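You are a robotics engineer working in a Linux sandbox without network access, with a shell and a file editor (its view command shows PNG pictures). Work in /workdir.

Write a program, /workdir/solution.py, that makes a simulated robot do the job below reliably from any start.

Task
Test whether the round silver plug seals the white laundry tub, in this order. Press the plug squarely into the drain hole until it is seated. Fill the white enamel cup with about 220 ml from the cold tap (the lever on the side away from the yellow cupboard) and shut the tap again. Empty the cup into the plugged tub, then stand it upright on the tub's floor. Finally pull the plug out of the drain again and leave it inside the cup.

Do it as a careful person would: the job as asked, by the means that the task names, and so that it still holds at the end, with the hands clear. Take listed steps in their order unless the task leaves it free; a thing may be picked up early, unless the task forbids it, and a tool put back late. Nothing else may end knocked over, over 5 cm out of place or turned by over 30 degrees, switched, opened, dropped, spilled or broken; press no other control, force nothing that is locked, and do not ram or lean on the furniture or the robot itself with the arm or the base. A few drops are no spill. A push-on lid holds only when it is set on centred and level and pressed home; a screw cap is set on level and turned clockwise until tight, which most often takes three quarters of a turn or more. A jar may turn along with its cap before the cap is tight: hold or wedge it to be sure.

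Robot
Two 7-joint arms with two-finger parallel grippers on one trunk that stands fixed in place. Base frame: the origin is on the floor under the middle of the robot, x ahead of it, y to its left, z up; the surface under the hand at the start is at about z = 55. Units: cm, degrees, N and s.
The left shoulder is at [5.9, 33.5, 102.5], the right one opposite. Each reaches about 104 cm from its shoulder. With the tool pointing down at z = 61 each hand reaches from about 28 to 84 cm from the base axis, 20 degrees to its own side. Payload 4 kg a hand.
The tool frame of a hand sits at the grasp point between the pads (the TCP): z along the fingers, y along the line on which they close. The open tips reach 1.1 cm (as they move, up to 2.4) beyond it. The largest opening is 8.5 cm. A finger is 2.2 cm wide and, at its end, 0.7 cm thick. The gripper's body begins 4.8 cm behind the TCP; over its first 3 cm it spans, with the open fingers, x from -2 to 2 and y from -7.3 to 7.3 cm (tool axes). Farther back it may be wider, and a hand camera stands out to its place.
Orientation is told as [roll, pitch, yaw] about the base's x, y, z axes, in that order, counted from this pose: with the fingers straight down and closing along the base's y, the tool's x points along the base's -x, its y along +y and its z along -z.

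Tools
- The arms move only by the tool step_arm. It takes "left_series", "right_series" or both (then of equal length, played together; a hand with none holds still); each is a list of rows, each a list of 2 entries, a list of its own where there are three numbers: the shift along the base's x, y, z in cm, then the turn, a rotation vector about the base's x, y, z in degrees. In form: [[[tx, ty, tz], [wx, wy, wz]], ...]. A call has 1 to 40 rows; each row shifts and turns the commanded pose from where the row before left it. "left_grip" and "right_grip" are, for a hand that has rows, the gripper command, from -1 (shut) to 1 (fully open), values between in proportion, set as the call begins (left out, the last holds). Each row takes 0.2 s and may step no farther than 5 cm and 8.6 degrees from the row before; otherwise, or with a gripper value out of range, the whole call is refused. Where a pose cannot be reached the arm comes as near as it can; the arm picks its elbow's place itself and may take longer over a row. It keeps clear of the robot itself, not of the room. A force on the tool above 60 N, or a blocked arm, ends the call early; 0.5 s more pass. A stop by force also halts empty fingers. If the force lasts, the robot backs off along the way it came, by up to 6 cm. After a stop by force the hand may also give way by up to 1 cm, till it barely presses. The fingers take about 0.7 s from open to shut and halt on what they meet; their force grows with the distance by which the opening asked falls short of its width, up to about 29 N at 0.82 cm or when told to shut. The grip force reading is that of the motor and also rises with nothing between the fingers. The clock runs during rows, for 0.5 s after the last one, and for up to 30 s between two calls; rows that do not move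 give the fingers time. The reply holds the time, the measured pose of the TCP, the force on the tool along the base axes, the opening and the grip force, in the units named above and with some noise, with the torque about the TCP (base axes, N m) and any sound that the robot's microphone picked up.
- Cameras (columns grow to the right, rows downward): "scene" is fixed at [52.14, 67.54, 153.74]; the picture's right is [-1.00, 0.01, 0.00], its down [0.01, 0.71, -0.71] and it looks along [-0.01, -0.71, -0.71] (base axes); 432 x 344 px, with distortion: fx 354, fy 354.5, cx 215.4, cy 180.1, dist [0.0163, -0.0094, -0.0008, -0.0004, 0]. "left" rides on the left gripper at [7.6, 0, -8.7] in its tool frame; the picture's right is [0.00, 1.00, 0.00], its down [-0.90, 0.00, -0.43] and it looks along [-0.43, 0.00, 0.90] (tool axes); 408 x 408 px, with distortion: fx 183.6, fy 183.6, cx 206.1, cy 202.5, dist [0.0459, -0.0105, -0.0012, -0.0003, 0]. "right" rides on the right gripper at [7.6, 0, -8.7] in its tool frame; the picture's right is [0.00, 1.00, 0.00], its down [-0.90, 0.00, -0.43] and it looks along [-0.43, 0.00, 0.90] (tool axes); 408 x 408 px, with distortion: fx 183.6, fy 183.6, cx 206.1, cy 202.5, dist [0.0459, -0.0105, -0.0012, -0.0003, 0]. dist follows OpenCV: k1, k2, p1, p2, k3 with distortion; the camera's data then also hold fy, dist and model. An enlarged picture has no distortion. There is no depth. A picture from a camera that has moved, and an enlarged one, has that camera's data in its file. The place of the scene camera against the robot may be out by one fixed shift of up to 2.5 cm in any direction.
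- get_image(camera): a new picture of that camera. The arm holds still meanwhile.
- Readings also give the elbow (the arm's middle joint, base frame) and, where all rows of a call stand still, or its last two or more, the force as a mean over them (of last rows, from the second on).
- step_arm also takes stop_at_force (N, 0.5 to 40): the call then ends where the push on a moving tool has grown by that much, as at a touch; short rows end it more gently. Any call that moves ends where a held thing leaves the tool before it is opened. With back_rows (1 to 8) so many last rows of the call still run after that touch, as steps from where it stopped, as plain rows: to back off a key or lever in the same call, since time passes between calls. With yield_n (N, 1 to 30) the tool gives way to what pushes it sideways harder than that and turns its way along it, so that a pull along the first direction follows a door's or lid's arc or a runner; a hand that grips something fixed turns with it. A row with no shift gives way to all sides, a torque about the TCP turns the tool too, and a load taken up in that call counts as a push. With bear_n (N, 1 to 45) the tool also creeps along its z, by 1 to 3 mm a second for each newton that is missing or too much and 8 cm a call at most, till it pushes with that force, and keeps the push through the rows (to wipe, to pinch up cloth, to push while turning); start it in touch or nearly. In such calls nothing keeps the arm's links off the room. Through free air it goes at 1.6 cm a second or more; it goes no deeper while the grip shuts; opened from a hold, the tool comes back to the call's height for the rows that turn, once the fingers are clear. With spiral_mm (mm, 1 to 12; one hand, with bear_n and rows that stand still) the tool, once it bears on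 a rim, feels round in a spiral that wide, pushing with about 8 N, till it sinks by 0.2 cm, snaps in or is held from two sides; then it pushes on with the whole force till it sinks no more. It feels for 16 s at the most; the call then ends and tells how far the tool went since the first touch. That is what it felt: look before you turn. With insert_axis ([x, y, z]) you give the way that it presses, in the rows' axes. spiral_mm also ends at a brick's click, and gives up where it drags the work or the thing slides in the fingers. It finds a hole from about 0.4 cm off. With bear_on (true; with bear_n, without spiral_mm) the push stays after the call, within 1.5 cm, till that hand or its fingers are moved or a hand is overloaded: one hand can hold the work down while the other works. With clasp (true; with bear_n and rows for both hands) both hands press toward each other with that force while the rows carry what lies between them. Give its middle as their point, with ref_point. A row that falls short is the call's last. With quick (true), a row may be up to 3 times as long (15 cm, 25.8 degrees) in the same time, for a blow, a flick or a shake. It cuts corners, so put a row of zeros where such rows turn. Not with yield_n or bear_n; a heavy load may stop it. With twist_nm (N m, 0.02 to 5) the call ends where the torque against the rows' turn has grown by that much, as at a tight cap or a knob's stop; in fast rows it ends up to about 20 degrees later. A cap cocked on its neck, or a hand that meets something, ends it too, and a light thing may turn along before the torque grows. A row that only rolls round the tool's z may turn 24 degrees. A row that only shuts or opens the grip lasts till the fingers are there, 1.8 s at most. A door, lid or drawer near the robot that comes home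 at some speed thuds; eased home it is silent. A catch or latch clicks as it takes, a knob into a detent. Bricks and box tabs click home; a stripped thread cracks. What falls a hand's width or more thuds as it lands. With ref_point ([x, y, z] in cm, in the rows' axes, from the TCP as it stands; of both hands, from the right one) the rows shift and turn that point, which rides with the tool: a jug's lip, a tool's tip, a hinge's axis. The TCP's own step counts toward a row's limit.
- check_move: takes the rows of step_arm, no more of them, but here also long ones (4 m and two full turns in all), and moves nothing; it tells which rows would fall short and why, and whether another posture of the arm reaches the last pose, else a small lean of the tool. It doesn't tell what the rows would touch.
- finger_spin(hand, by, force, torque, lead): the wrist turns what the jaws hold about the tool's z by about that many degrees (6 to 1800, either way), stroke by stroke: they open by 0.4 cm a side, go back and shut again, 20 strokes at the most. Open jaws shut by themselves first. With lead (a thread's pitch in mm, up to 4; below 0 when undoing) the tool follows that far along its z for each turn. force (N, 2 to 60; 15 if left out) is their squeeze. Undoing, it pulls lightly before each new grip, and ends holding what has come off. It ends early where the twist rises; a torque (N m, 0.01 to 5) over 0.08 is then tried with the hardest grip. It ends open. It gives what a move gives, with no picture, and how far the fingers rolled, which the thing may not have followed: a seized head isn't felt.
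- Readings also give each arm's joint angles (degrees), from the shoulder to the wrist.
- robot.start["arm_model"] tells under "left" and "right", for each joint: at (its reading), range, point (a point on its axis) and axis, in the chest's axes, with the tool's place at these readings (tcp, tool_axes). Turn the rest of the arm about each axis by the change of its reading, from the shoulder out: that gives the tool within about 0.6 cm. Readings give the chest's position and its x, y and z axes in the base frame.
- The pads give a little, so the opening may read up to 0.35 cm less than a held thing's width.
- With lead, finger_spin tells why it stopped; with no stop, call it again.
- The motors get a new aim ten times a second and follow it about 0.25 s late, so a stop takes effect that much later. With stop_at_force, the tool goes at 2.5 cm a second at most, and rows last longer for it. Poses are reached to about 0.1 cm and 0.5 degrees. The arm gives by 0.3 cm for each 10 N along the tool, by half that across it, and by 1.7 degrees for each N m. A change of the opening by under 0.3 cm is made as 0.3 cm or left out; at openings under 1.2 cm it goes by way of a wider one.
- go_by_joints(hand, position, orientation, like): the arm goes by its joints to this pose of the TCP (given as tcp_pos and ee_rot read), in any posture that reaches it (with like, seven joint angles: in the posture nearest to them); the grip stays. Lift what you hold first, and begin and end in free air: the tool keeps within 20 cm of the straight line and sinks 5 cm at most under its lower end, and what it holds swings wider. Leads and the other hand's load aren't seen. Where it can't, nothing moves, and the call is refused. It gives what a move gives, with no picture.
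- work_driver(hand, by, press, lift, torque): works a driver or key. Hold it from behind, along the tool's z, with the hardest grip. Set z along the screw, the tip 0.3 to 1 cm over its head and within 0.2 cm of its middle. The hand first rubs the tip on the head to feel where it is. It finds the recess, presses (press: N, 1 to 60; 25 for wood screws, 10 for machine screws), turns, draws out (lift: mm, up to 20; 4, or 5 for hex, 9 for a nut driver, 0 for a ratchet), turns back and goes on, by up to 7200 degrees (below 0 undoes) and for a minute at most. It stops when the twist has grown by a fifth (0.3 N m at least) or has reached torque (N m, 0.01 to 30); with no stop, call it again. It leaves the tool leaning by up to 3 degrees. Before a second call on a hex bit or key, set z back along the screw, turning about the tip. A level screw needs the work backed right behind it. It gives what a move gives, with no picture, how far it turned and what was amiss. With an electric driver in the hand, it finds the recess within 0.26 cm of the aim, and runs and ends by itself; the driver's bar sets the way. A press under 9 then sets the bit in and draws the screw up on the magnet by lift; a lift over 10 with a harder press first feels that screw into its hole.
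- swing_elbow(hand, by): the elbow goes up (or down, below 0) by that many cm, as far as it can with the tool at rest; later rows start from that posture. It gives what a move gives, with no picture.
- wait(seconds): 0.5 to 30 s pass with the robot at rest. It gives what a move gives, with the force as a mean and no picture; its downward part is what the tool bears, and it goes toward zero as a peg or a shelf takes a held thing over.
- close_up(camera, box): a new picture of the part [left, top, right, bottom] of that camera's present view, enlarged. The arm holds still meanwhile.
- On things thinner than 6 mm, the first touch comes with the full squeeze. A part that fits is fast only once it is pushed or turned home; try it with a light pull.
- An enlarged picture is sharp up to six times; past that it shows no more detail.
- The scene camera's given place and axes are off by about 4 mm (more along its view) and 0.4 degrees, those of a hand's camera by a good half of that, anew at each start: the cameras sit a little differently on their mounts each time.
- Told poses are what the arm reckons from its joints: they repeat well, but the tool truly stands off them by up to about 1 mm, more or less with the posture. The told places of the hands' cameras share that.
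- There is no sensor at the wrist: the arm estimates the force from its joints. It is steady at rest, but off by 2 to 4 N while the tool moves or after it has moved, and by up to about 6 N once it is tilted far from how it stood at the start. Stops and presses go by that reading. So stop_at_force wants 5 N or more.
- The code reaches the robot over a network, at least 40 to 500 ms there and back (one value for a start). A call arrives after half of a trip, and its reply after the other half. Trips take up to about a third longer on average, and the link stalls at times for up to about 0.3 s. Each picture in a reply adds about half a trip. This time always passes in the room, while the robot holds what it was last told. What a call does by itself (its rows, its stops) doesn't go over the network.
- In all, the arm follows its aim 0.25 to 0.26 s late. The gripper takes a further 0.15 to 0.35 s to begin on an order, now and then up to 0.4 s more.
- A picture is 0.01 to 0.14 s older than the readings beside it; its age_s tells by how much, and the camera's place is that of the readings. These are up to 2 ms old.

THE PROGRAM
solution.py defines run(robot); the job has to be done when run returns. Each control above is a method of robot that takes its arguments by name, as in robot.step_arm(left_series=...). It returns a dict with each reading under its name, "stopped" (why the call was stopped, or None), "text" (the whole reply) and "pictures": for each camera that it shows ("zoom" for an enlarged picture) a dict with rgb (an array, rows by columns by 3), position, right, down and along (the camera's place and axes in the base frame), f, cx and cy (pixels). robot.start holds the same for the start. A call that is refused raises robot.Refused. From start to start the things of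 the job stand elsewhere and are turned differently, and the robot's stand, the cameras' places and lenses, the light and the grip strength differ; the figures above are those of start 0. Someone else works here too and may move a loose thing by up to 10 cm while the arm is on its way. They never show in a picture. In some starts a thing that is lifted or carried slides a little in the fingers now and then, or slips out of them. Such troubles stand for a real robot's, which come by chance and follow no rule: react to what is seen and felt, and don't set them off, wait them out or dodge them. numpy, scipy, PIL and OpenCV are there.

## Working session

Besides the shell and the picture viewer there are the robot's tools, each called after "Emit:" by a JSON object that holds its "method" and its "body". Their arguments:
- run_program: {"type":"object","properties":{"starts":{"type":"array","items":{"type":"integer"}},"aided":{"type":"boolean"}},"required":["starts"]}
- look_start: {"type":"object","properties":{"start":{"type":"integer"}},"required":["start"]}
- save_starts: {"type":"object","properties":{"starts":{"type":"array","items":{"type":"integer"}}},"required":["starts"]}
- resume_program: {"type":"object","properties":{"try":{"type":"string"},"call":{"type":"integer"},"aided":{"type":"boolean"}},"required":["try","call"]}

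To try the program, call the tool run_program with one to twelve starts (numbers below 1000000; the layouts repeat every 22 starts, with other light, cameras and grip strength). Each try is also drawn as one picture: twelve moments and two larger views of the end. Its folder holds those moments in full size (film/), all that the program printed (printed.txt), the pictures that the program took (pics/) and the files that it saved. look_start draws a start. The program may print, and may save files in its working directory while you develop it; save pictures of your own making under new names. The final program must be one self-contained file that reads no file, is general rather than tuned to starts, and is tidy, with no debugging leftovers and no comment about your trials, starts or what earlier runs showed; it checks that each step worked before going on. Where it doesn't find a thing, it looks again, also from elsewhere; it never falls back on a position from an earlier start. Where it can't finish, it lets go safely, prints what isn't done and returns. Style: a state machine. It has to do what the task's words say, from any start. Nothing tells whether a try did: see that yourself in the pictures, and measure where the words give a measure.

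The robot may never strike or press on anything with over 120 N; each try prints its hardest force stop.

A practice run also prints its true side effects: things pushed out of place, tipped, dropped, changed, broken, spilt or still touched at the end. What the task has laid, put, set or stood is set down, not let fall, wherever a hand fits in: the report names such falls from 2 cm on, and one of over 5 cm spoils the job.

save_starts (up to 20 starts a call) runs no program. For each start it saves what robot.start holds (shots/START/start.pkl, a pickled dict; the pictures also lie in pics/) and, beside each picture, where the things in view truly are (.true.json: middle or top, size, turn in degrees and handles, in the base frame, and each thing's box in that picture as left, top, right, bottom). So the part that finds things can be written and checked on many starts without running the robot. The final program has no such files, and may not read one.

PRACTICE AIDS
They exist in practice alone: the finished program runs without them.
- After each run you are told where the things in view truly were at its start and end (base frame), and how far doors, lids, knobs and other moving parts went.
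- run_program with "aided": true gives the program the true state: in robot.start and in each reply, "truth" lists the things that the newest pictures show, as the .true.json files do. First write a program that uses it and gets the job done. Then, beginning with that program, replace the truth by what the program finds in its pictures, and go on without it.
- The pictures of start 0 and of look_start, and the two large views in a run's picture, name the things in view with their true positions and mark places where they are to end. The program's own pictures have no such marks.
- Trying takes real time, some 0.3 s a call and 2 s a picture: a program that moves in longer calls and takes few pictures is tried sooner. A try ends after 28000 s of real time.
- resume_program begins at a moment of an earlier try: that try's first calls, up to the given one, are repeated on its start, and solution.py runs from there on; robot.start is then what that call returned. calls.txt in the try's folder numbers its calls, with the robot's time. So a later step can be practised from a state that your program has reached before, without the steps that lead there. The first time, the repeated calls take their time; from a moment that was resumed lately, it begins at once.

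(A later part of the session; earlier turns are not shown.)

```bash
cd /workdir && cat src/e_job.py
```

```text
# ---------------------------------------------------------------- the job

GUARD = 10              # N at which a hand stops on its way in to a thing
ATTEMPTS = 7            # setbacks that one state may have
# Views: the ranges of the distance and of the slant from straight down, and the spread that has to show.
LEVEL_VIEW, DRAIN_VIEW = ((26, 60), (30, 46), 4.5), ((28, 50), (0, 25), 4.5)
# Where things may stand: the middle, the reach in x and y, and the view.
FLOOR_AREA = np.array([-3.0, 0.0, FLOOR]), (19, 22), ((48, 60), (0, 14), 12)
DECK_AREAS = [(np.array([26.0, y, DECK]), (6, 14), ((28, 42), (10, 35), 10)) for y in (14, -14)]
AFTER_SETBACK = {"empty_cup": "check_plug"}
STEPS = [("plug the drain", ("find_tub", "survey", "place_plug", "press_plug")),
         ("fill the cup", ("place_cup", "fill_cup")),
         ("empty the cup into the plugged tub and stand it up", ("check_plug", "empty_cup", "check_cup")),
         ("leave the plug in the cup", ("stow_plug",)),
         ("draw the hands back", ("clear_hands",))]


def around(foot, radius, height):
    return foot + np.vstack([ring(radius, 12), ring(radius, 12) + height * UP])


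class Hold:
    """A thing in a hand, and the key poses that the hand has gone through since the grasp."""

    def __init__(self, body, hand, thing, opening, grasp):
        self.body, self.hand, self.thing, self.opening, self.trail = body, hand, thing, opening, [grasp]
        self.offset = np.zeros(3)

    @property
    def foot(self):
        return self.body.tcp(self.hand) + self.body.axes(self.hand) @ self.offset

    @foot.setter
    def foot(self, foot):
        self.offset = (foot - self.body.tcp(self.hand)) @ self.body.axes(self.hand)


class Job:
    """The state machine: each state is a method that does one step, checks it and names the next."""

    def __init__(self, robot):
        self.body = Body(robot)
        self.rng = self.body.rng
        self.overview = robot.start["pictures"]
        self.plug = self.cup = None         # where their feet stand, while that is known
        self.handle = 0.0                   # which way the cup's handle points
        self.plug_hint = DECK_AREAS[0][0]   # where the search for the plug begins
        self.viewpoints = deque(maxlen=2)
        self.pours = 0                      # how often the cup has been tipped since it was filled
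        self.hold = None
        self.reaching = None                # a hand whose fingers are among the things

    # ---- looking

    def plug_balls(self):
        return [] if self.plug is None else [plug_shape(self.plug), balls(self.plug + np.outer([1.7, 3], UP), 1.2)]

    def cup_balls(self):
        return [] if self.cup is None else [cup_shape(self.cup, self.handle)]

    def things(self):
        return self.plug_balls() + self.cup_balls()

    def room(self, things=()):
        return Room(self.body.frame, things)

    def take_view(self, target, view, hiding=()):
        """Takes a hand's camera to a new place from which it sees the target; gives that hand."""
        body = self.body
        hand = body.engage(view_options(self.rng, self.room(hiding), target, *view, self.viewpoints), self.things())[0]
        self.viewpoints.append(body.tcp(hand) + body.axes(hand) @ CAMERA)
        return hand

    def close_look(self, hand, thing, guess):
        return self.body.picture(hand, around(guess, thing.radius + 3.5, thing.height))

    def see(self, hand, thing, guess):
        return spot(self.close_look(hand, thing, guess), thing, guess)

    def seek(self, thing, area):
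        """Looks over an area from a new place, then closely at what is most like the thing."""
        middle, reach, view = area
        hand = self.take_view(middle, view)
        corners = middle + [(x * (reach[0] + 5), y * (reach[1] + 5), z) for x in (-1, 1) for y in (-1, 1) for z in (0, thing.height)]
        guesses = []
        for guess, _ in standing(self.body.picture(hand, corners), thing, middle, reach):
            if len(guesses) < 3 and all(apart(guess, earlier) > 2.5 for earlier in guesses):
                guesses.append(guess)
                picture = self.close_look(hand, thing, guess)
                foot = spot(picture, thing, guess)
                if foot is not None:
                    return foot, picture
        return None, None

    def find_cup(self):
        best = 0.0
        for _ in range(4):
            foot, picture = self.seek(CUP, FLOOR_AREA)
            if foot is not None:
                self.cup, (handle, margin) = foot, handle_in(picture, foot)
                if margin > best:
                    self.handle, best = handle, margin
                if best > 0.25:
                    return
        if self.cup is None:
            raise Setback("no upright cup is to be seen")

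    def find_plug(self):
        decks = sorted(DECK_AREAS, key=lambda area: apart(area[0], self.plug_hint))
        areas = [FLOOR_AREA, *decks] if self.plug_hint[0] < BASIN[1] else [*decks, FLOOR_AREA]
        for area in areas[:1] + areas:
            self.plug = self.seek(PLUG, area)[0]
            if self.plug is not None:
                return
        raise Setback("no upright plug is to be seen")

    def locate(self):
        if self.cup is None:
            self.find_cup()
        if self.plug is None:
            self.find_plug()
        self.plug_hint = self.plug

    def plug_aim(self, picture):
        """Finds the plug on the way in; gives the shift from where it was believed to be."""
        believed, self.plug = self.plug, spot(picture, PLUG, self.plug)
        if self.plug is None or apart(self.plug, believed) > 1.3:
            raise Setback("the plug is not where it was")
        return self.plug - believed

    def cup_aim(self, hand):
        believed, self.cup = self.cup, self.see(hand, CUP, self.cup)
        if self.cup is None or apart(self.cup, believed) > 1.3:
            self.cup = None
            raise Setback("the cup is not where it was")
        return self.cup - believed

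    def plug_offset(self, hand):
        """How far the plug lies off the middle of the drain, both seen in one picture."""
        picture = self.close_look(hand, FLANGE, DRAIN)
        self.plug = spot(picture, PLUG, DRAIN)
        return np.inf if self.plug is None else apart(self.plug, self.drain_in(picture))

    @staticmethod
    def drain_in(picture):
        drain = spot(picture, FLANGE, DRAIN, 1.0)
        return DRAIN if drain is None else drain

    def gauge(self, hand):
        """The ml in the cup, seen from this hand."""
        picture = self.body.picture(hand, around(self.cup, 6.0, CUP_HEIGHT))
        self.cup = spot(picture, CUP, self.cup, 1.5)
        if self.cup is None:
            raise Setback("the cup is not where it was")
        return water_volume(picture, self.cup)

    def see_held_plug(self):
        """Finds how the plug sits in the fingers now; gives the picture."""
        hold = self.hold
        picture = self.body.picture(hold.hand, around(hold.foot - 2 * UP, PLUG_R + 2.5, PLUG_HEIGHT + 2))
        hold.foot = held_plug_in(picture, hold.foot)
        return picture

    # ---- handling

    def take(self, hand, keys, thing, foot, widths):
        """Goes in through these keys, the last being the grasp, and shuts the fingers on the thing."""
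        body = self.body
        self.reaching, opening = hand, body.width(hand)
        body.follow(hand, keys, cm=0.5, stop_at_force=GUARD)
        body.grip(hand, 0)
        if not widths[0] < body.width(hand) < widths[1]:
            body.grip(hand, opening)
            raise Setback(f"the fingers missed the {thing.name}")
        self.hold = Hold(body, hand, thing, opening, keys[-1])
        self.hold.foot = foot

    def take_plug(self, hand, grasp):
        foot, self.plug = self.plug, None
        self.take(hand, [backed(grasp, 5), grasp], PLUG, foot, (1.6, 2.4))

    def take_cup(self, hand, keys):
        foot, self.cup = self.cup, None
        self.take(hand, keys, CUP, foot, (0.45, 1.5))

    def carry(self, keys, **pace):
        hold = self.hold
        for key in np.atleast_2d(keys):
            self.body.follow(hold.hand, [hold.trail[-1], key], **pace)
            hold.trail.append(key)

    def lower(self, depth):
        """Lowers the held thing by `depth` at most; gives how far it went till it touched, or infinity."""
        body, hand = self.body, self.hold.hand
        top = body.tcp(hand)[2]
        return top - body.tcp(hand)[2] if body.nudge(hand, -depth * UP, cm=0.3, stop_at_force=6) else np.inf

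    def land(self, goal, early):
        """Takes the held thing over the goal and lowers it till it touches, `early` cm too soon at most."""
        hold = self.hold
        self.carry(shifted(hold.trail[-1], level(goal - hold.foot)), cm=1.0)
        gap = hold.foot[2] - goal[2]
        if not gap - early < self.lower(gap + 2.0) < np.inf:
            raise Setback(f"the {hold.thing.name} did not touch down where it should")

    def let_go(self, opening=None):
        hold, self.hold = self.hold, None
        if hold.thing is PLUG:
            self.plug_hint = hold.foot
        self.body.grip(hold.hand, opening or hold.opening)

    def leave(self, goal, keys):
        """Lets go and leaves through these keys, the first being where the hand was expected to be.
        Gives where the thing is seen then, or None."""
        body, hand, thing = self.body, self.hold.hand, self.hold.thing
        self.let_go()
        body.nudge(hand, 0.4 * UP)
        body.follow(hand, shifted(keys, body.tcp(hand) - keys[0, :3]), cm=1.2)
        self.reaching = None
        return self.see(hand, thing, goal)

    def move_plug(self, goals, leans, clearance=CLEARANCE):
        body = self.body
        options = plug_options(self.rng, self.room(self.cup_balls()), self.plug, goals, leans, clearance)
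        hand, keys = body.engage(options, self.cup_balls(), self.plug_balls())
        goal = landing(self.plug, keys[1], keys[7])
        plugging = apart(goal, DRAIN) < 0.1
        picture = self.close_look(hand, PLUG, self.plug)
        keys[1:4, :3] += self.plug_aim(picture)
        if plugging and apart(self.plug, DRAIN) < 1.5:
            goal = self.drain_in(picture)
        self.take_plug(hand, keys[1])
        self.carry(keys[2:4], cm=0.7)
        self.carry(keys[4:7])
        self.see_held_plug()
        self.land(goal, 1.8)
        if plugging:
            body.press(hand, 15)
        self.plug = self.leave(goal, keys[7:])

    def free_plug(self):
        """Draws the plug out from beside the tap, with as much room for the fingers as can be had."""
        goals = scatter(self.rng, [25, 14, DECK], [27, 20, DECK]) * [1, np.sign(self.plug[1]), 1]
        for clearance in np.arange(CLEARANCE, -0.3, -0.15):
            with suppress(NoWay):
                return self.move_plug(goals, (30, 85), clearance)
        raise NoWay("there is no room for the fingers at the plug")

    def move_cup(self, goals, dislike=0):
        options = carry_options(self.rng, self.cup, self.handle, goals, dislike)
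        hand, keys = self.body.engage(options, self.plug_balls(), self.cup_balls())
        goal = landing(self.cup, keys[2], keys[6])
        keys[1:4, :3] += self.cup_aim(hand)
        self.take_cup(hand, keys[1:3])
        self.carry(keys[3:6], cm=1.2)
        self.land(goal, 3.5)
        self.handle += keys[6, 3] - keys[2, 3]
        self.cup = self.leave(goal, keys[6:])

    def standing_room(self):
        shoulders = [arm.points[1] for arm in self.body.arms.values()]
        return standing_room(self.rng, min(shoulders, key=lambda shoulder: apart(shoulder, DRAIN)))

    # ---- the tap

    def swing_lever(self, hand, angle):
        """Turns the gripped lever about its pivot, toward the front where the angle is positive."""
        count = int(abs(angle) / 2.5) + 1
        rotvec = np.array([0, -angle / count, 0])
        path = [turn(rotvec * k) @ (self.body.tcp(hand) - LEVER_PIVOT) for k in range(count + 1)]
        self.body.step(hand, np.diff(path, axis=0), np.tile(rotvec, (count, 1)))

    def grip_lever(self, hand):
        """Shuts the fingers on the lever and moves over till it lies midway between them."""
        body = self.body
        body.grip(hand, 0)
        for _ in range(3):
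            push = body.force(hand) @ body.axes(hand)[:, 1]
            if abs(push) < 8:
                break
            body.nudge(hand, body.axes(hand)[:, 1] * (0.015 * push + np.sign(push) * max(body.width(hand) - 1.5, 0) / 2))
        if not 1.0 < body.width(hand) < 2.0:
            raise Setback("the fingers missed the cold lever")

    def draw_water(self, hand, watcher, volume):
        """Runs a thin stream till the cup is nearly full enough, and shuts the tap."""
        body = self.body
        opened, since, pause, rate = LEVER_ANGLE, body.clock(), 7.0 if volume < 100 else 2.0, 3.0
        try:
            self.swing_lever(hand, opened)
            while volume + 2.2 * rate < WANTED_ML:
                body.wait(pause)
                before, volume = volume, self.gauge(watcher)
                span, since = body.clock() - since, body.clock()
                rate += ((volume - before) / span - rate) * min(span / 6, 1)
                change = 0.7 if rate < 1.5 else -0.7 if rate > 5.5 else 0
                if opened + change > 13:
                    raise Setback("no water arrives in the cup")
                if change:
                    opened += change
                    self.swing_lever(hand, change)
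                pause = np.clip((WANTED_ML - volume) / max(rate, 3) * 0.6 - 1.5, 0.5, 8)
        finally:
            self.swing_lever(hand, -opened)
            body.bear(hand, [1, 0, 0], 20)

    def settled_volume(self, hand, watcher):
        """The ml in the cup once its level stands still."""
        for _ in range(3):
            volume = self.gauge(watcher)
            self.body.wait(4)
            if self.gauge(watcher) < volume + 4:
                return volume
            self.body.bear(hand, [1, 0, 0], 25)
        raise Setback("the tap keeps running")

    # ---- the states

    def find_tub(self):
        body = self.body
        pictures = [Picture(data, Frame()) for data in self.overview.values()]
        place, quality = tub_in(pictures, np.array([58.0, 0.0, 0.0]), (33, 60, 120), 3)
        if quality > 0.4:
            body.set_frame(Frame(*place))
            return "survey"
        body.set_frame(Frame())
        for hand, side in zip(HANDS, (1, -1)):
            body.step(hand, np.tile([-0.2, -0.1 * side, 0.2], (10, 1)), np.tile([0, 0, -3 * side], (10, 1)), stop_at_force=GUARD)
        self.overview = {camera: body.call("get_image", camera=camera)["pictures"][camera] for camera in ("scene", *HANDS)}
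        raise Setback("the tub is not to be seen")

    def survey(self):
        """Fixes the tub's frame by a look from above."""
        body = self.body
        hand = self.take_view(FLOOR_AREA[0], FLOOR_AREA[2])
        pictures = [body.picture(hand, points) for points in (TUB_OUTLINE[:, 0], around(FLOOR_AREA[0], 32, 0))]
        pictures += [Picture(self.overview[camera], body.frame) for camera in HANDS]
        place, quality = tub_in(pictures, np.zeros(3), (2.5, 2.5, 5), 0.5)
        drain = self.see(hand, FLANGE, level(place) + FLOOR * UP)
        if quality < 0.5:
            raise Setback("the tub does not look as expected")
        origin = body.frame.to_base(place if drain is None else drain)
        body.set_frame(Frame(origin[0], origin[1], body.frame.angle + place[2]))
        return "place_plug"

    def place_plug(self):
        self.locate()
        if apart(self.plug, DRAIN) < 0.8:
            return "press_plug"
        if apart(self.cup, DRAIN) < 8.9 or apart(self.cup + 6 * bearing(self.handle), DRAIN) < 6.2:
            self.move_cup(*self.standing_room())
            return "place_plug"
        try:
            self.move_plug(DRAIN, (0, 52))
        except NoWay:
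            if self.plug[2] > RIM:
                self.free_plug()
            else:
                self.move_cup(*self.standing_room())
        return "place_plug"

    def press_plug(self):
        body = self.body
        self.locate()
        hand, keys = body.engage(press_options(self.rng, self.plug), self.cup_balls(), self.plug_balls())
        believed = self.plug
        if self.plug_offset(hand) > 0.5:
            if self.plug is not None and apart(self.plug, DRAIN) < 0.8:
                self.move_plug(DRAIN, (0, 30))
            return "place_plug"
        keys[1, :3] += self.plug - believed
        self.reaching, self.plug = hand, None
        body.follow(hand, shifted(keys[1], 1.2 * UP), cm=0.5, stop_at_force=GUARD)
        touched = body.nudge(hand, -2.2 * UP, cm=0.3, stop_at_force=6)
        if not touched or abs(body.tcp(hand)[2] - keys[1, 2]) > 0.6:
            raise Setback("the knob of the plug was not felt at its height", "place_plug")
        pressed = body.press(hand, 33)
        body.nudge(hand, 2 * UP)
        body.follow(hand, keys[0])
        self.reaching = None
        if self.plug_offset(hand) > 0.6 or not pressed:
            raise Setback("the plug is not seated", "place_plug")
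        return "place_cup"

    def place_cup(self):
        self.locate()
        if apart(self.cup, FILL_SPOT) < 1.0:
            return "fill_cup"
        self.move_cup(FILL_SPOT)
        return "place_cup"

    def fill_cup(self):
        body = self.body
        self.locate()
        if apart(self.cup, FILL_SPOT) > 1.7:
            return "place_cup"
        hand, keys = body.engage(lever_options(self.rng), self.things(), water=True)
        arm = body.arms[hand]
        gripping = arm.reach(body.posture(hand)[None], keys[1, :3], attitude(keys[1]), 10)[0]
        needed = np.vstack([arm.body(posture, LEVER_OPENING) for posture in (body.posture(hand), gripping)])
        options = view_options(self.rng, self.room([needed]), self.cup + CUP_HEIGHT * UP, *LEVEL_VIEW)
        watcher = body.engage(options, self.things(), busy=(hand, needed), water=True)[0]
        try:
            body.follow(hand, keys[1], cm=0.5, stop_at_force=GUARD)
            self.grip_lever(hand)
            while (volume := self.settled_volume(hand, watcher)) < WANTED_ML - 15:
                self.draw_water(hand, watcher, volume)
        finally:
            body.grip(hand, LEVER_OPENING)
            body.follow(hand, keys[0], cm=1.0)
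        print(f"The cup holds about {volume:.0f} ml.")
        self.pours = 0
        return "check_plug"

    def check_plug(self):
        """The plug has to sit in the drain both before and after the pouring."""
        self.locate()
        if not any(self.plug_offset(self.take_view(DRAIN, DRAIN_VIEW, self.cup_balls())) < 0.8 for _ in range(2)):
            raise Setback("the plug has not stayed in the drain", "place_plug")
        return "check_cup" if self.pours else "empty_cup"

    def empty_cup(self):
        body = self.body
        self.locate()
        options = pour_options(self.rng, self.cup, self.handle, *self.standing_room())
        hand, keys = body.engage(options, self.plug_balls(), self.cup_balls())
        goal = landing(self.cup, keys[2], keys[8])
        keys[1:4, :3] += self.cup_aim(hand)
        self.take_cup(hand, keys[1:3])
        self.carry(keys[3:5], cm=1.0, degrees=4.0)
        self.carry(keys[5], degrees=3.0)
        body.wait(2)
        self.pours += 1
        self.carry(keys[6:8])
        self.land(goal, 4.0)
        self.handle += keys[8, 3] - keys[2, 3]
        self.cup = self.leave(goal, keys[8:])
        return "check_plug"

    def check_cup(self):
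        self.locate()
        left = self.gauge(self.take_view(self.cup + CUP_HEIGHT * UP, LEVEL_VIEW))
        if left > 20 and self.pours < 3:
            return "empty_cup"
        if left > 20:
            print(f"Not done: about {left:.0f} ml seem to stay in the cup.")
        return "stow_plug"

    def stow_plug(self):
        body = self.body
        self.locate()
        if apart(self.plug, self.cup) < 1.2:
            return "clear_hands"
        try:
            options = stow_options(self.rng, self.room(self.cup_balls()), self.plug, self.cup)
            hand, keys = body.engage(options, self.cup_balls(), self.plug_balls())
        except NoWay:
            self.move_cup(*self.standing_room())
            return "stow_plug"
        keys[1:3, :3] += self.plug_aim(self.close_look(hand, PLUG, self.plug))
        self.take_plug(hand, keys[1])
        self.carry(keys[2:4], cm=1.2)
        self.cup = spot(self.see_held_plug(), CUP, self.cup)
        if self.cup is None:
            raise Setback("the cup is not where it was")
        self.land(self.cup + CUP_BOTTOM * UP, 3.5)
        self.let_go(3.0)
        body.nudge(hand, 12 * UP)
        self.reaching = None
        picture = self.close_look(hand, CUP, self.cup)
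        self.cup = spot(picture, CUP, self.cup)
        self.plug = None if self.cup is None else spot(picture, PLUG, self.cup + 0.35 * UP, 0.8)
        return "stow_plug"

    def clear_hands(self):
        for hand in HANDS:
            self.body.park(hand, self.things())
        return "done"

    def recover(self, setback):
        """Puts back what a hand still holds, and takes that hand out from among the things."""
        body, hold = self.body, self.hold
        if isinstance(setback, NoWay):
            self.plug = None
        try:
            if hold and body.width(hold.hand) > 0.4 and len(hold.trail) > 1:
                body.follow(hold.hand, hold.trail[:0:-1], cm=1.2)
                self.lower(hold.trail[1][2] - hold.trail[0][2] + 1)
        finally:
            if hold:
                self.let_go()
            hand, self.reaching = self.reaching, None
            if hand:
                body.withdraw(hand)


def run(robot):
    job, state, visits, setbacks = Job(robot), "find_tub", Counter(), Counter()
    while state != "done" and setbacks[state] < ATTEMPTS and visits[state] < 3 * ATTEMPTS:
        visits[state] += 1
        try:
            state = getattr(job, state)()
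        except Setback as setback:
            print(f"Setback in {state}: {setback}.")
            setbacks[state] += 1
            state = setback.state or AFTER_SETBACK.get(state, state)
            with suppress(Setback):
                job.recover(setback)
    if state == "done":
        print("Done: the plug lies in the cup, which stands upright in the tub.")
        return
    if state != "find_tub":
        with suppress(Setback):
            job.clear_hands()
    first = next(number for number, (_, states) in enumerate(STEPS) if state in states)
    print("Not done: " + "; ".join(step for step, _ in STEPS[first:]) + ".")
```

```bash
cd /workdir && sed -i "s/,r\['right_wrist_force'\])/)/" solution.py && cat solution.py && cat dev.py rep.py build.py
```

```text
import numpy as np, cv2
def run(robot):
    ims=[]
    for k in range(9):
        robot.wait(seconds=12)
        r=robot.get_image(camera='right'); T={t['name']:t for t in r.get('truth',[])}
        p=T.get('plug',{}).get('centre'); print(k,p)
        im=np.ascontiguousarray(r['pictures']['right']['rgb'][:,:,::-1]); cv2.putText(im,str(p),(5,20),0,0.6,(0,255,0),1); ims.append(im)
        robot.step_arm(right_series=[[[0,-0.1,0],[0,0,0]]]*2)
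    cv2.imwrite('slide.png',np.vstack([np.hstack(ims[i:i+3]) for i in (0,3,6)]))
import sys,pickle,time; sys.path.insert(0,'/workdir')
import numpy as np, re
import sol
from sol import *
np.set_printoptions(precision=2,suppress=True,linewidth=200)
N=[0]; TRUTH={}; BODY=[None]; LOG=open('log.txt','w')
def log(*a): print(*a,file=LOG,flush=True)
def note(reply):
    for t in reply.get('truth',[]): TRUTH[t['name']]=dict(t,n=N[0])
_call=Body.call
def call(self,control,**a):
    BODY[0]=self
    if not N[0]: note(self.robot.start)
    r=_call(self,control,**a); N[0]+=1; note(r)
    if control not in('close_up','get_image'):
        e=[l for l in r['text'].split('\n') if not re.match(r'(left|right)_[a-z_ ]+: |chest|clock|(left|right) joints allow|.* times; it has',l)]
        h=a.get('hand') or ('left' if 'left_series' in a else 'right' if 'right_series' in a else None)
        if h and control=='step_arm': log('   #%d t%.0f %s'%(N[0],r['clock'],h[0]),self.tcp(h),'F',self.force(h).round(1),'w',self.width(h),{k:v for k,v in a.items() if 'series' not in k and 'grip' not in k and 'axis' not in k} or '',(r['stopped'] or '')[:90],[x[:150] for x in e if x!=r['stopped']] or '')
        elif e or r['stopped']: log('   #%d'%N[0],control,r['stopped'],e)
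    return r
Body.call=call
_engage=Body.engage
def engage(self,options,*a,**k):
    t=time.process_time()
    try: hand,keys=_engage(self,options,*a,**k)
    except NoWay: log('  NOWAY',sys._getframe(1).f_code.co_name); raise
    log('  engage',sys._getframe(1).f_code.co_name,hand,'#%d cpu %.1f'%(N[0],time.process_time()-t),'key',keys[min(1,len(keys)-1)],'q',self.posture(hand).round()); return hand,keys
Body.engage=engage
def true(name):
    fr=BODY[0].frame; key={'plug':'plug','cup':'mixing cup','drain':'laundry tub plug hole'}[name]; t=TRUTH.get(key)
    if not t: return None
    if name=='drain': return fr.from_base(np.array(t['top'])),0,0,t['n']
    p=fr.from_base(np.array(t['centre'])); hd=t['yaw']-fr.angle
    if t['tilt']<8:
        if name=='cup': p=p-1.6*bearing(hd)
        p[2]=t['foot_top_z'][0]
    return p,hd,t['tilt'],t['n']
def keep(kind,pic,**k):
    b=BODY[0]
    pickle.dump(dict(kind=kind,data=pic.data,frame=(b.frame.origin[0],b.frame.origin[1],b.frame.angle),truth=dict(TRUTH),n=N[0],**k),open('%03d_%s.pkl'%(N[0],kind),'wb'))
_standing=sol.standing
def standing(picture,thing,guess,reach):
    r=_standing(picture,thing,guess,reach); t=true(thing.name); wide=max(reach)>4
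    nm='open' if thing is OPEN_DRAIN else thing.name
    keep(('seek' if wide else 'spot')+nm,picture,guess=guess,reach=reach)
    log('  %s %s #%d'%('SEEK' if wide else 'spot',nm,N[0]),r[0][0],'q %.2f'%r[0][1],'OK' if r[0][1]>thing.least else 'no',*(('err',r[0][0]-t[0],'tilt',t[2],'' if t[3]==N[0] else 'old') if t else ()))
    return r
sol.standing=standing
_held=sol.held_plug_in
def held_plug_in(picture,foot):
    f=_held(picture,foot); t=true('plug')
    keep('heldplug',picture,foot=foot)
    log('  held plug #%d'%N[0],f,'slid',f-foot,*(('err',f-t[0],'true tilt',t[2]) if t else ()))
    return f
sol.held_plug_in=held_plug_in
_handle=sol.handle_in
def handle_in(picture,foot):
    h,m=_handle(picture,foot); t=true('cup'); keep('handle',picture,foot=foot)
    log('  handle %.0f margin %.2f'%(h,m),'err %.0f'%wrapped(h-t[1]) if t else ''); return h,m
sol.handle_in=handle_in
_water=sol.water_volume
def water_volume(picture,foot):
    v=_water(picture,foot); log('  water %.0f t %.1f'%(v,BODY[0].clock()),'taps',[TRUTH[k]['now'] for k in('cold tap','hot tap','tap spout') if k in TRUTH]); return v
sol.water_volume=water_volume
_tub=sol.tub_in
def tub_in(pictures,*a):
    r=_tub(pictures,*a); log('  tub',r[0],'%.2f'%r[1]); return r
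sol.tub_in=tub_in
_set=Body.set_frame
def set_frame(self,frame):
    _set(self,frame); BODY[0]=self
    if not N[0]: note(self.robot.start)
    h=TRUTH.get('laundry tub plug hole')
    if h and frame.origin.any(): log('  frame err',frame.from_base(np.array(h['top']))[:2],'%.2f'%wrapped(frame.angle-h['yaw']-90))
Body.set_frame=set_frame
def wrap(name):
    f=getattr(Job,name)
    def g(self,*a):
        log('STATE',name,'t%.0f #%d'%(self.body.clock(),N[0]),*((k,true(k)[0],true(k)[2]) for k in('plug','cup') if true(k)))
        try: return f(self,*a)
        except Setback as e: log('SETBACK',name,e,'#%d'%N[0]); raise
    setattr(Job,name,g)
for _,states in STEPS:
    for n in states: wrap(n)
wrap('recover')
import sys,re,glob,numpy as np
def vec(s): return np.array([float(x) for x in re.findall(r'-?\d+\.?\d*(?:e-?\d+)?',s)])
for f in sorted(glob.glob('runs/%s_start*/log.txt'%sys.argv[1])):
    L=open(f).read().split('\n'); drain=np.zeros(2); out=[]; st=None; peak=[]; cupw=[]; q={}
    for i,l in enumerate(L):
        if 'frame err' in l: drain=vec(l[l.index('['):l.index(']')])
        m=re.match(r'STATE (\w+)',l)
        if m:
            if st=='press_plug' and "'plug'" in l:
                p=vec(re.search(r"'plug', array\((\[.*?\])",l).group(1)); out.append('%.2f'%np.linalg.norm(p[:2]-drain))
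            st=m.group(1)
        m=re.match(r'   #\d+ t\d+ [lr] \[(.*?)\] F \[(.*?)\] w ([\d.]+)',l)
        if m:
            F=vec(m.group(2))
            if st=='press_plug' and F[2]>30: peak.append('%.0f/%.0f'%(F[2],np.hypot(*F[:2])))
            if st in('place_cup','empty_cup') and 0.1<float(m.group(3))<1.3: cupw.append((st[0],float(m.group(3))))
        m=re.match(r'  spot (\w+) #\d+ \[.*?\] q ([\d.]+) (OK|no)',l)
        if m: q.setdefault((m.group(1),m.group(3)),[]).append(float(m.group(2)))
    print(f.split('/')[1],'off',out,'press',peak,'cupw',[(k,min(w for a,w in cupw if a==k),max(w for a,w in cupw if a==k)) for k in 'pe' if any(a==k for a,_ in cupw)],
      'moves',sum('engage move_plug' in l for l in L),sum('engage move_cup' in l for l in L),'q',{k[0]+k[1]:(min(v) if k[1]=='OK' else max(v)) for k,v in q.items()})
import glob
src=''.join(open(f).read() for f in sorted(glob.glob('/workdir/src/[a-z]_*.py')))
open('/workdir/sol.py','w').write(src)
```

Emit:
{"method": "resume_program", "body": {"try": "022_start26", "call": 150, "aided": true}}

```text
start 26: the program ran to its end; ended at 482 s after 27 calls; force stops 0; side effects: sink drain plug is still touched; picture: runs/024_start26/film.png
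truly, at the start (base frame, cm): plug middle [70.7, 23.3, 87.3], turned 75.0 degrees; laundry tub plug hole top [64.6, -6.2, 55.0], turned -45.0 degrees; mixing cup middle [74.1, -14.2, 59.0], turned -84.0 degrees; laundry tub middle [66.8, -3.9, 43.0], turned -45.0 degrees; laundry tub inside top [62.4, -8.3, 55.0], turned -45.0 degrees
truly, at the end (base frame, cm): plug middle [64.6, -8.3, 56.4], turned 49.0 degrees; laundry tub plug hole top [64.6, -6.2, 55.0], turned -45.0 degrees; mixing cup middle [56.1, 2.3, 59.0], turned 46.0 degrees; laundry tub middle [66.8, -3.9, 43.0], turned -45.0 degrees; laundry tub inside top [62.4, -8.3, 55.0], turned -45.0 degrees; cold tap middle [88.3, 8.6, 93.1], turned to 0.1 degrees (shut 0.0, open 85.0)
truly, parts that move: cold tap turns from 0 (shut) to 85 (open) degrees: 0.1 at the start, 0.1 to 0.1 on the way, 0.1 at the end; hot tap turns from 0 (shut) to 85 (open) degrees: 0 at the start, 0 to 0 on the way, 0 at the end
0 [64.5, -6.5, 56.3]
1 [64.5, -6.7, 56.3]
2 [64.5, -6.8, 56.3]
3 [64.5, -7.0, 56.3]
4 [64.5, -7.3, 56.3]
5 [64.6, -7.4, 56.3]
6 [64.5, -7.7, 56.3]
7 [64.5, -7.9, 56.3]
8 [64.6, -8.0, 56.3]
```

View /workdir/runs/024_start26/slide.png

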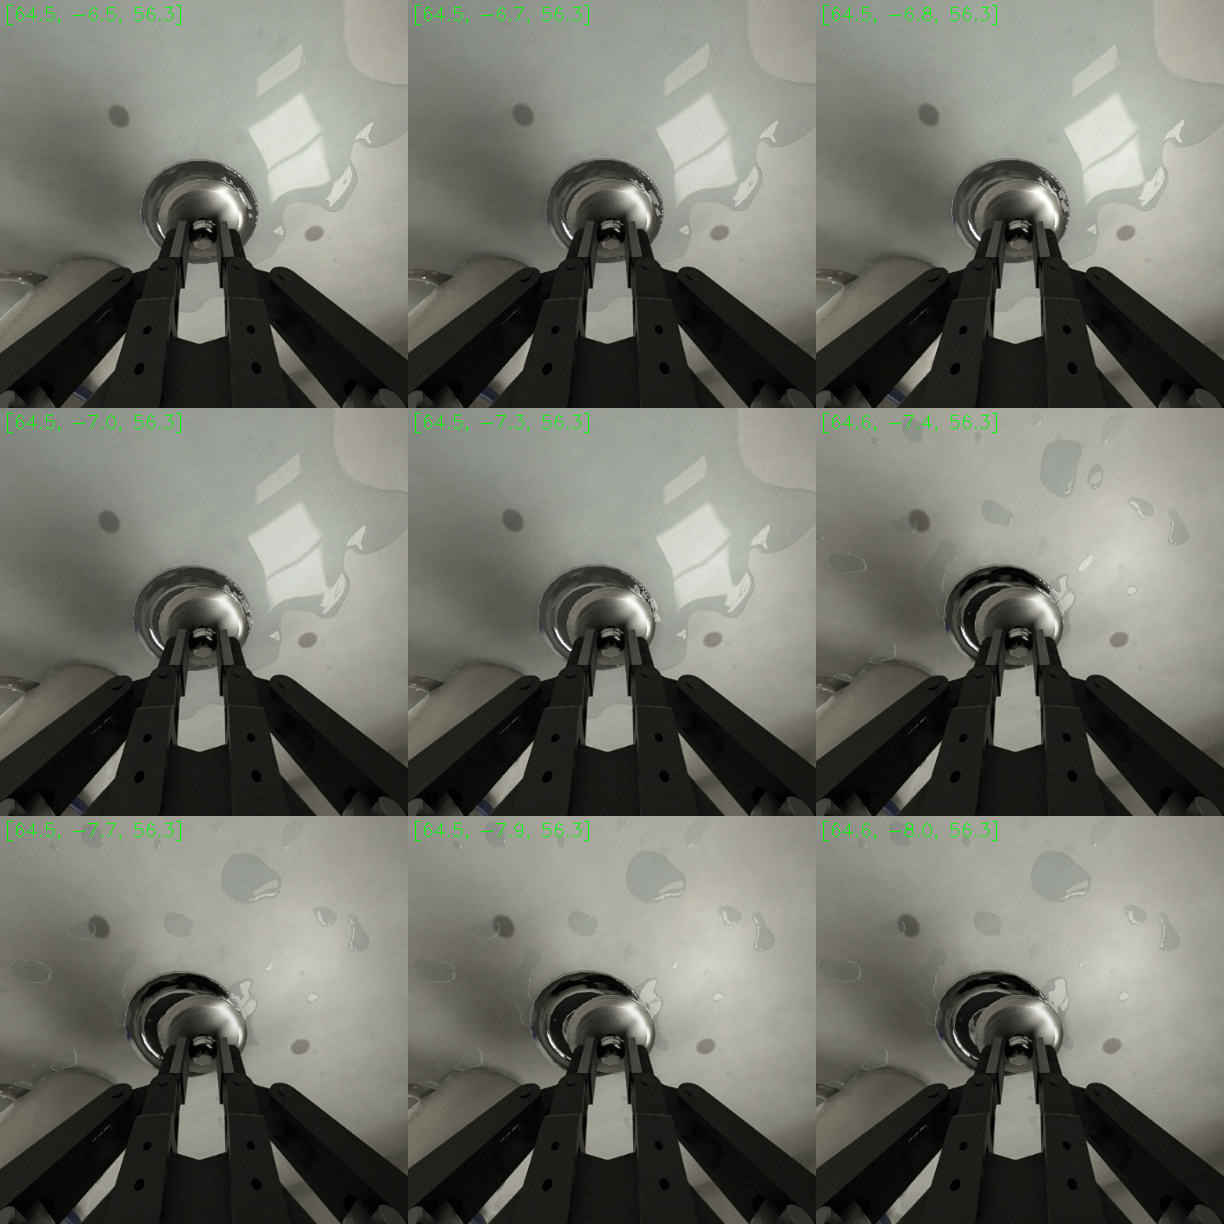

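```bash
cd /workdir && python3 build.py && cp sol.py solution.py
```

```text
(no output)
```

Emit:
{"method": "run_program", "body": {"starts": [100,101,102,103,104,105,106,107,108,109,110,111]}}

```text
start 100: the program ran to its end; ended at 501 s after 187 calls; force stops 0; side effects: none; picture: runs/025_start100/film.png
truly, at the start (base frame, cm): plug middle [77.4, 21.8, 87.3], turned 128.0 degrees; laundry tub plug hole top [64.6, -6.2, 55.0], turned -45.0 degrees; mixing cup middle [51.9, -19.2, 59.0], turned 23.0 degrees; laundry tub middle [66.8, -3.9, 43.0], turned -45.0 degrees; laundry tub inside top [62.4, -8.3, 55.0], turned -45.0 degrees
truly, at the end (base frame, cm): plug middle [53.8, 1.1, 56.7], turned 148.0 degrees; laundry tub plug hole top [64.6, -6.2, 55.0], turned -45.0 degrees; mixing cup middle [52.7, 2.1, 59.0], turned 139.0 degrees; laundry tub middle [66.8, -3.9, 43.0], turned -45.0 degrees; laundry tub inside top [62.4, -8.3, 55.0], turned -45.0 degrees
truly, parts that move: tap spout turns from 0 (shut) to 60 (open) degrees: 0 at the start, 0 to 0 on the way, 0 at the end; hot tap turns from 0 (shut) to 85 (open) degrees: 0 at the start, 0 to 0 on the way, 0 at the end; cold tap turns from 0 (shut) to 85 (open) degrees: -0 at the start, -0 to 7.5 on the way, 0 at the end
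Setback in place_plug: the fingers missed the plug.
The cup holds about 222 ml.
Done: the plug lies in the cup, which stands upright in the tub.

start 101: the program ran to its end; ended at 493 s after 184 calls; force stops 0; side effects: none; picture: runs/025_start101/film.png
truly, at the start (base frame, cm): plug middle [87.1, 6.9, 87.3], turned 130.0 degrees; laundry tub plug hole top [61.3, 0.0, 55.0], turned -90.0 degrees; mixing cup middle [63.2, -10.0, 59.0], turned -77.0 degrees; laundry tub middle [64.4, 0.0, 43.0], turned -90.0 degrees; laundry tub inside top [58.3, 0.0, 55.0], turned -90.0 degrees
truly, at the end (base frame, cm): plug middle [63.6, -16.1, 56.7], turned 93.0 degrees; laundry tub plug hole top [61.3, 0.0, 55.0], turned -90.0 degrees; mixing cup middle [63.5, -17.7, 59.0], turned -99.0 degrees; laundry tub middle [64.4, 0.0, 43.0], turned -90.0 degrees; laundry tub inside top [58.3, 0.0, 55.0], turned -90.0 degrees
truly, parts that move: tap spout turns from 0 (shut) to 60 (open) degrees: 0 at the start, 0 to 0 on the way, -0 at the end; cold tap turns from 0 (shut) to 85 (open) degrees: -0 at the start, -0 to 8.6 on the way, 0 at the end; hot tap turns from 0 (shut) to 85 (open) degrees: 0 at the start, 0 to 0 on the way, 0 at the end
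The cup holds about 222 ml.
Done: the plug lies in the cup, which stands upright in the tub.

start 102: the program ran to its end; ended at 434 s after 182 calls; force stops 0; side effects: none; picture: runs/025_start102/film.png
truly, at the start (base frame, cm): plug middle [69.5, 30.5, 87.3], turned -50.0 degrees; laundry tub plug hole top [64.6, -6.2, 55.0], turned -45.0 degrees; mixing cup middle [57.7, -13.3, 59.0], turned -47.0 degrees; laundry tub middle [66.8, -3.9, 43.0], turned -45.0 degrees; laundry tub inside top [62.4, -8.3, 55.0], turned -45.0 degrees
truly, at the end (base frame, cm): plug middle [54.4, 3.1, 56.7], turned -56.0 degrees; laundry tub plug hole top [64.6, -6.2, 55.0], turned -45.0 degrees; mixing cup middle [55.0, 4.4, 59.0], turned 65.0 degrees; laundry tub middle [66.8, -3.9, 43.0], turned -45.0 degrees; laundry tub inside top [62.4, -8.3, 55.0], turned -45.0 degrees
truly, parts that move: tap spout turns from 0 (shut) to 60 (open) degrees: 0 at the start, 0 to 0 on the way, 0 at the end; cold tap turns from 0 (shut) to 85 (open) degrees: -0 at the start, -0 to 7.8 on the way, 0 at the end; hot tap turns from 0 (shut) to 85 (open) degrees: 0 at the start, 0 to 0 on the way, 0 at the end
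The cup holds about 222 ml.
Done: the plug lies in the cup, which stands upright in the tub.

start 103: the program ran to its end; ended at 432 s after 174 calls; force stops 0; side effects: none; picture: runs/025_start103/film.png
truly, at the start (base frame, cm): plug middle [72.5, 23.4, 87.3], turned -53.0 degrees; laundry tub plug hole top [64.6, -6.2, 55.0], turned -45.0 degrees; mixing cup middle [70.6, -26.9, 59.0], turned -62.0 degrees; laundry tub middle [66.8, -3.9, 43.0], turned -45.0 degrees; laundry tub inside top [62.4, -8.3, 55.0], turned -45.0 degrees
truly, at the end (base frame, cm): plug middle [56.8, -16.2, 56.7], turned -61.0 degrees; laundry tub plug hole top [64.6, -6.2, 55.0], turned -45.0 degrees; mixing cup middle [56.9, -17.7, 59.0], turned -82.0 degrees; laundry tub middle [66.8, -3.9, 43.0], turned -45.0 degrees; laundry tub inside top [62.4, -8.3, 55.0], turned -45.0 degrees
truly, parts that move: tap spout turns from 0 (shut) to 60 (open) degrees: 0 at the start, 0 to 0 on the way, 0 at the end; cold tap turns from 0 (shut) to 85 (open) degrees: -0 at the start, -0 to 8.2 on the way, 0.1 at the end; hot tap turns from 0 (shut) to 85 (open) degrees: 0 at the start, 0 to 0 on the way, 0 at the end
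The cup holds about 222 ml.
Done: the plug lies in the cup, which stands upright in the tub.

start 104: the program ran to its end; ended at 499 s after 193 calls; force stops 0; side effects: none; picture: runs/025_start104/film.png
truly, at the start (base frame, cm): plug middle [77.0, 14.4, 87.3], turned -135.0 degrees; laundry tub plug hole top [64.6, -6.2, 55.0], turned -45.0 degrees; mixing cup middle [69.4, -26.7, 59.0], turned 82.0 degrees; laundry tub middle [66.8, -3.9, 43.0], turned -45.0 degrees; laundry tub inside top [62.4, -8.3, 55.0], turned -45.0 degrees
truly, at the end (base frame, cm): plug middle [52.4, -13.5, 56.7], turned -164.0 degrees; laundry tub plug hole top [64.6, -6.2, 55.0], turned -45.0 degrees; mixing cup middle [51.0, -13.8, 59.0], turned -169.0 degrees; laundry tub middle [66.8, -3.9, 43.0], turned -45.0 degrees; laundry tub inside top [62.4, -8.3, 55.0], turned -45.0 degrees
truly, parts that move: tap spout turns from 0 (shut) to 60 (open) degrees: 0 at the start, 0 to 0 on the way, -0 at the end; cold tap turns from 0 (shut) to 85 (open) degrees: -0 at the start, -0 to 9.3 on the way, 0.1 at the end; hot tap turns from 0 (shut) to 85 (open) degrees: 0 at the start, 0 to 0 on the way, 0 at the end
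The cup holds about 225 ml.
Done: the plug lies in the cup, which stands upright in the tub.

start 105: the program ran to its end; ended at 394 s after 168 calls; force stops 0; side effects: none; picture: runs/025_start105/film.png
truly, at the start (base frame, cm): plug middle [72.1, 20.4, 87.3], turned 103.0 degrees; laundry tub plug hole top [64.6, -6.2, 55.0], turned -45.0 degrees; mixing cup middle [81.1, -9.3, 59.0], turned 56.0 degrees; laundry tub middle [66.8, -3.9, 43.0], turned -45.0 degrees; laundry tub inside top [62.4, -8.3, 55.0], turned -45.0 degrees
truly, at the end (base frame, cm): plug middle [56.6, 3.0, 56.7], turned 104.0 degrees; laundry tub plug hole top [64.6, -6.2, 55.0], turned -45.0 degrees; mixing cup middle [56.4, 4.3, 59.0], turned 97.0 degrees; laundry tub middle [66.8, -3.9, 43.0], turned -45.0 degrees; laundry tub inside top [62.4, -8.3, 55.0], turned -45.0 degrees
truly, parts that move: tap spout turns from 0 (shut) to 60 (open) degrees: 0 at the start, 0 to 0 on the way, -0 at the end; hot tap turns from 0 (shut) to 85 (open) degrees: 0 at the start, 0 to 0 on the way, 0 at the end; cold tap turns from 0 (shut) to 85 (open) degrees: -0 at the start, -0 to 8.6 on the way, 0.1 at the end
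The cup holds about 220 ml.
Done: the plug lies in the cup, which stands upright in the tub.

start 106: the program ran to its end; ended at 424 s after 179 calls; force stops 0; side effects: none; picture: runs/025_start106/film.png
truly, at the start (base frame, cm): plug middle [85.7, 11.9, 87.3], turned -111.0 degrees; laundry tub plug hole top [61.3, 0.0, 55.0], turned -90.0 degrees; mixing cup middle [45.4, 4.7, 59.0], turned -121.0 degrees; laundry tub middle [64.4, 0.0, 43.0], turned -90.0 degrees; laundry tub inside top [58.3, 0.0, 55.0], turned -90.0 degrees; tap spout middle [80.7, 0.0, 113.0], turned to 0.0 degrees (shut 0.0, open 60.0)
truly, at the end (base frame, cm): plug middle [52.5, 10.3, 56.7], turned -152.0 degrees; laundry tub plug hole top [61.3, 0.0, 55.0], turned -90.0 degrees; mixing cup middle [54.2, 10.8, 59.0], turned 16.0 degrees; laundry tub middle [64.4, 0.0, 43.0], turned -90.0 degrees; laundry tub inside top [58.3, 0.0, 55.0], turned -90.0 degrees
truly, parts that move: tap spout turns from 0 (shut) to 60 (open) degrees: 0 at the start, 0 to 0 on the way, -0 at the end; cold tap turns from 0 (shut) to 85 (open) degrees: -0 at the start, -0 to 8.6 on the way, 0 at the end; hot tap turns from 0 (shut) to 85 (open) degrees: 0 at the start, 0 to 0 on the way, 0 at the end
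Setback in place_plug: the fingers missed the plug.
The cup holds about 225 ml.
Done: the plug lies in the cup, which stands upright in the tub.

start 107: the program ran to its end; ended at 405 s after 161 calls; force stops 0; side effects: none; picture: runs/025_start107/film.png
truly, at the start (base frame, cm): plug middle [72.7, 23.1, 87.3], turned -40.0 degrees; laundry tub plug hole top [64.6, -6.2, 55.0], turned -45.0 degrees; mixing cup middle [65.2, -22.6, 59.0], turned -22.0 degrees; laundry tub middle [66.8, -3.9, 43.0], turned -45.0 degrees; laundry tub inside top [62.4, -8.3, 55.0], turned -45.0 degrees
truly, at the end (base frame, cm): plug middle [65.3, -18.3, 56.7], turned -30.0 degrees; laundry tub plug hole top [64.6, -6.2, 55.0], turned -45.0 degrees; mixing cup middle [66.6, -19.0, 59.0], turned -37.0 degrees; laundry tub middle [66.8, -3.9, 43.0], turned -45.0 degrees; laundry tub inside top [62.4, -8.3, 55.0], turned -45.0 degrees
truly, parts that move: hot tap turns from 0 (shut) to 85 (open) degrees: 0 at the start, 0 to 0 on the way, 0 at the end; tap spout turns from 0 (shut) to 60 (open) degrees: 0 at the start, 0 to 0 on the way, 0 at the end; cold tap turns from 0 (shut) to 85 (open) degrees: -0 at the start, -0 to 10.9 on the way, 0.1 at the end
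The cup holds about 229 ml.
Done: the plug lies in the cup, which stands upright in the tub.

start 108: the program ran to its end; ended at 464 s after 201 calls; force stops 0; side effects: none; picture: runs/025_start108/film.png
truly, at the start (base frame, cm): plug middle [84.9, 2.3, 87.3], turned -66.0 degrees; laundry tub plug hole top [56.3, -5.0, 55.0], turned -90.0 degrees; mixing cup middle [52.4, -16.2, 59.0], turned 146.0 degrees; laundry tub middle [59.5, -5.0, 43.0], turned -90.0 degrees; laundry tub inside top [53.3, -5.0, 55.0], turned -90.0 degrees
truly, at the end (base frame, cm): plug middle [64.0, -16.7, 56.7], turned -96.0 degrees; laundry tub plug hole top [56.3, -5.0, 55.0], turned -90.0 degrees; mixing cup middle [64.3, -18.0, 59.0], turned -85.0 degrees; laundry tub middle [59.5, -5.0, 43.0], turned -90.0 degrees; laundry tub inside top [53.3, -5.0, 55.0], turned -90.0 degrees
truly, parts that move: tap spout turns from 0 (shut) to 60 (open) degrees: 0 at the start, 0 to 0 on the way, 0 at the end; cold tap turns from 0 (shut) to 85 (open) degrees: -0 at the start, -0 to 7.9 on the way, 0 at the end; hot tap turns from 0 (shut) to 85 (open) degrees: 0 at the start, 0 to 0 on the way, 0 at the end
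Setback in place_cup: the cup is not where it was.
The cup holds about 225 ml.
Done: the plug lies in the cup, which stands upright in the tub.

start 109: the program ran to its end; ended at 438 s after 193 calls; force stops 0; side effects: none; picture: runs/025_start109/film.png
truly, at the start (base frame, cm): plug middle [37.6, 65.5, 87.3], turned -99.0 degrees; laundry tub plug hole top [55.0, 41.3, 55.0], turned 0.0 degrees; mixing cup middle [46.9, 38.6, 59.0], turned -76.0 degrees; laundry tub middle [55.0, 44.4, 43.0], turned 0.0 degrees; laundry tub inside top [55.0, 38.3, 55.0], turned 0.0 degrees; tap spout middle [55.0, 60.7, 113.0], turned to 0.0 degrees (shut 0.0, open 60.0); hot tap middle [48.7, 68.5, 93.1], turned to 0.0 degrees (shut 0.0, open 85.0)
truly, at the end (base frame, cm): plug middle [42.3, 43.8, 56.7], turned -99.0 degrees; laundry tub plug hole top [55.0, 41.3, 55.0], turned 0.0 degrees; mixing cup middle [41.0, 43.3, 59.0], turned -171.0 degrees; laundry tub middle [55.0, 44.4, 43.0], turned 0.0 degrees; laundry tub inside top [55.0, 38.3, 55.0], turned 0.0 degrees; tap spout middle [55.0, 60.7, 113.0], turned to 0.0 degrees (shut 0.0, open 60.0)
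truly, parts that move: tap spout turns from 0 (shut) to 60 (open) degrees: 0 at the start, 0 to 0 on the way, 0 at the end; hot tap turns from 0 (shut) to 85 (open) degrees: 0 at the start, 0 to 0 on the way, 0 at the end; cold tap turns from 0 (shut) to 85 (open) degrees: -0 at the start, -0 to 8.8 on the way, 0 at the end
Setback in place_plug: the fingers missed the plug.
The cup holds about 220 ml.
Done: the plug lies in the cup, which stands upright in the tub.

start 110: the program ran to its end; ended at 394 s after 171 calls; force stops 0; side effects: none; picture: runs/025_start110/film.png
truly, at the start (base frame, cm): plug middle [77.6, 10.1, 87.3], turned -138.0 degrees; laundry tub plug hole top [51.3, 0.0, 55.0], turned -90.0 degrees; mixing cup middle [58.4, -11.0, 59.0], turned -158.0 degrees; laundry tub middle [54.4, 0.0, 43.0], turned -90.0 degrees; laundry tub inside top [48.3, 0.0, 55.0], turned -90.0 degrees; tap spout middle [70.7, 0.0, 113.0], turned to 0.0 degrees (shut 0.0, open 60.0); cold tap middle [78.5, -6.4, 93.1], turned to -0.0 degrees (shut 0.0, open 85.0)
truly, at the end (base frame, cm): plug middle [43.8, -9.0, 56.7], turned -142.0 degrees; laundry tub plug hole top [51.3, 0.0, 55.0], turned -90.0 degrees; mixing cup middle [42.8, -10.1, 59.0], turned -134.0 degrees; laundry tub middle [54.4, 0.0, 43.0], turned -90.0 degrees; laundry tub inside top [48.3, 0.0, 55.0], turned -90.0 degrees
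truly, parts that move: tap spout turns from 0 (shut) to 60 (open) degrees: 0 at the start, 0 to 0 on the way, 0 at the end; cold tap turns from 0 (shut) to 85 (open) degrees: -0 at the start, -0 to 8.7 on the way, 0 at the end; hot tap turns from 0 (shut) to 85 (open) degrees: 0 at the start, 0 to 0 on the way, 0 at the end
The cup holds about 225 ml.
Done: the plug lies in the cup, which stands upright in the tub.

start 111: the program ran to its end; ended at 463 s after 190 calls; force stops 0; side effects: none; picture: runs/025_start111/film.png
truly, at the start (base frame, cm): plug middle [69.1, 25.5, 87.3], turned -122.0 degrees; laundry tub plug hole top [64.6, -6.2, 55.0], turned -45.0 degrees; mixing cup middle [76.8, -11.7, 59.0], turned 117.0 degrees; laundry tub middle [66.8, -3.9, 43.0], turned -45.0 degrees; laundry tub inside top [62.4, -8.3, 55.0], turned -45.0 degrees
truly, at the end (base frame, cm): plug middle [50.2, -2.8, 56.7], turned -136.0 degrees; laundry tub plug hole top [64.6, -6.2, 55.0], turned -45.0 degrees; mixing cup middle [49.0, -2.6, 59.0], turned 163.0 degrees; laundry tub middle [66.8, -3.9, 43.0], turned -45.0 degrees; laundry tub inside top [62.4, -8.3, 55.0], turned -45.0 degrees
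truly, parts that move: tap spout turns from 0 (shut) to 60 (open) degrees: 0 at the start, 0 to 0 on the way, 0 at the end; cold tap turns from 0 (shut) to 85 (open) degrees: -0 at the start, -0 to 8.6 on the way, 0 at the end; hot tap turns from 0 (shut) to 85 (open) degrees: 0 at the start, 0 to 0 on the way, 0 at the end
The cup holds about 225 ml.
Setback in stow_plug: the right hand did not get through: stopped in row 11 (right hand): the held thing left the tool; the commanded pose is now the measured one.
Done: the plug lies in the cup, which stands upright in the tub.
```

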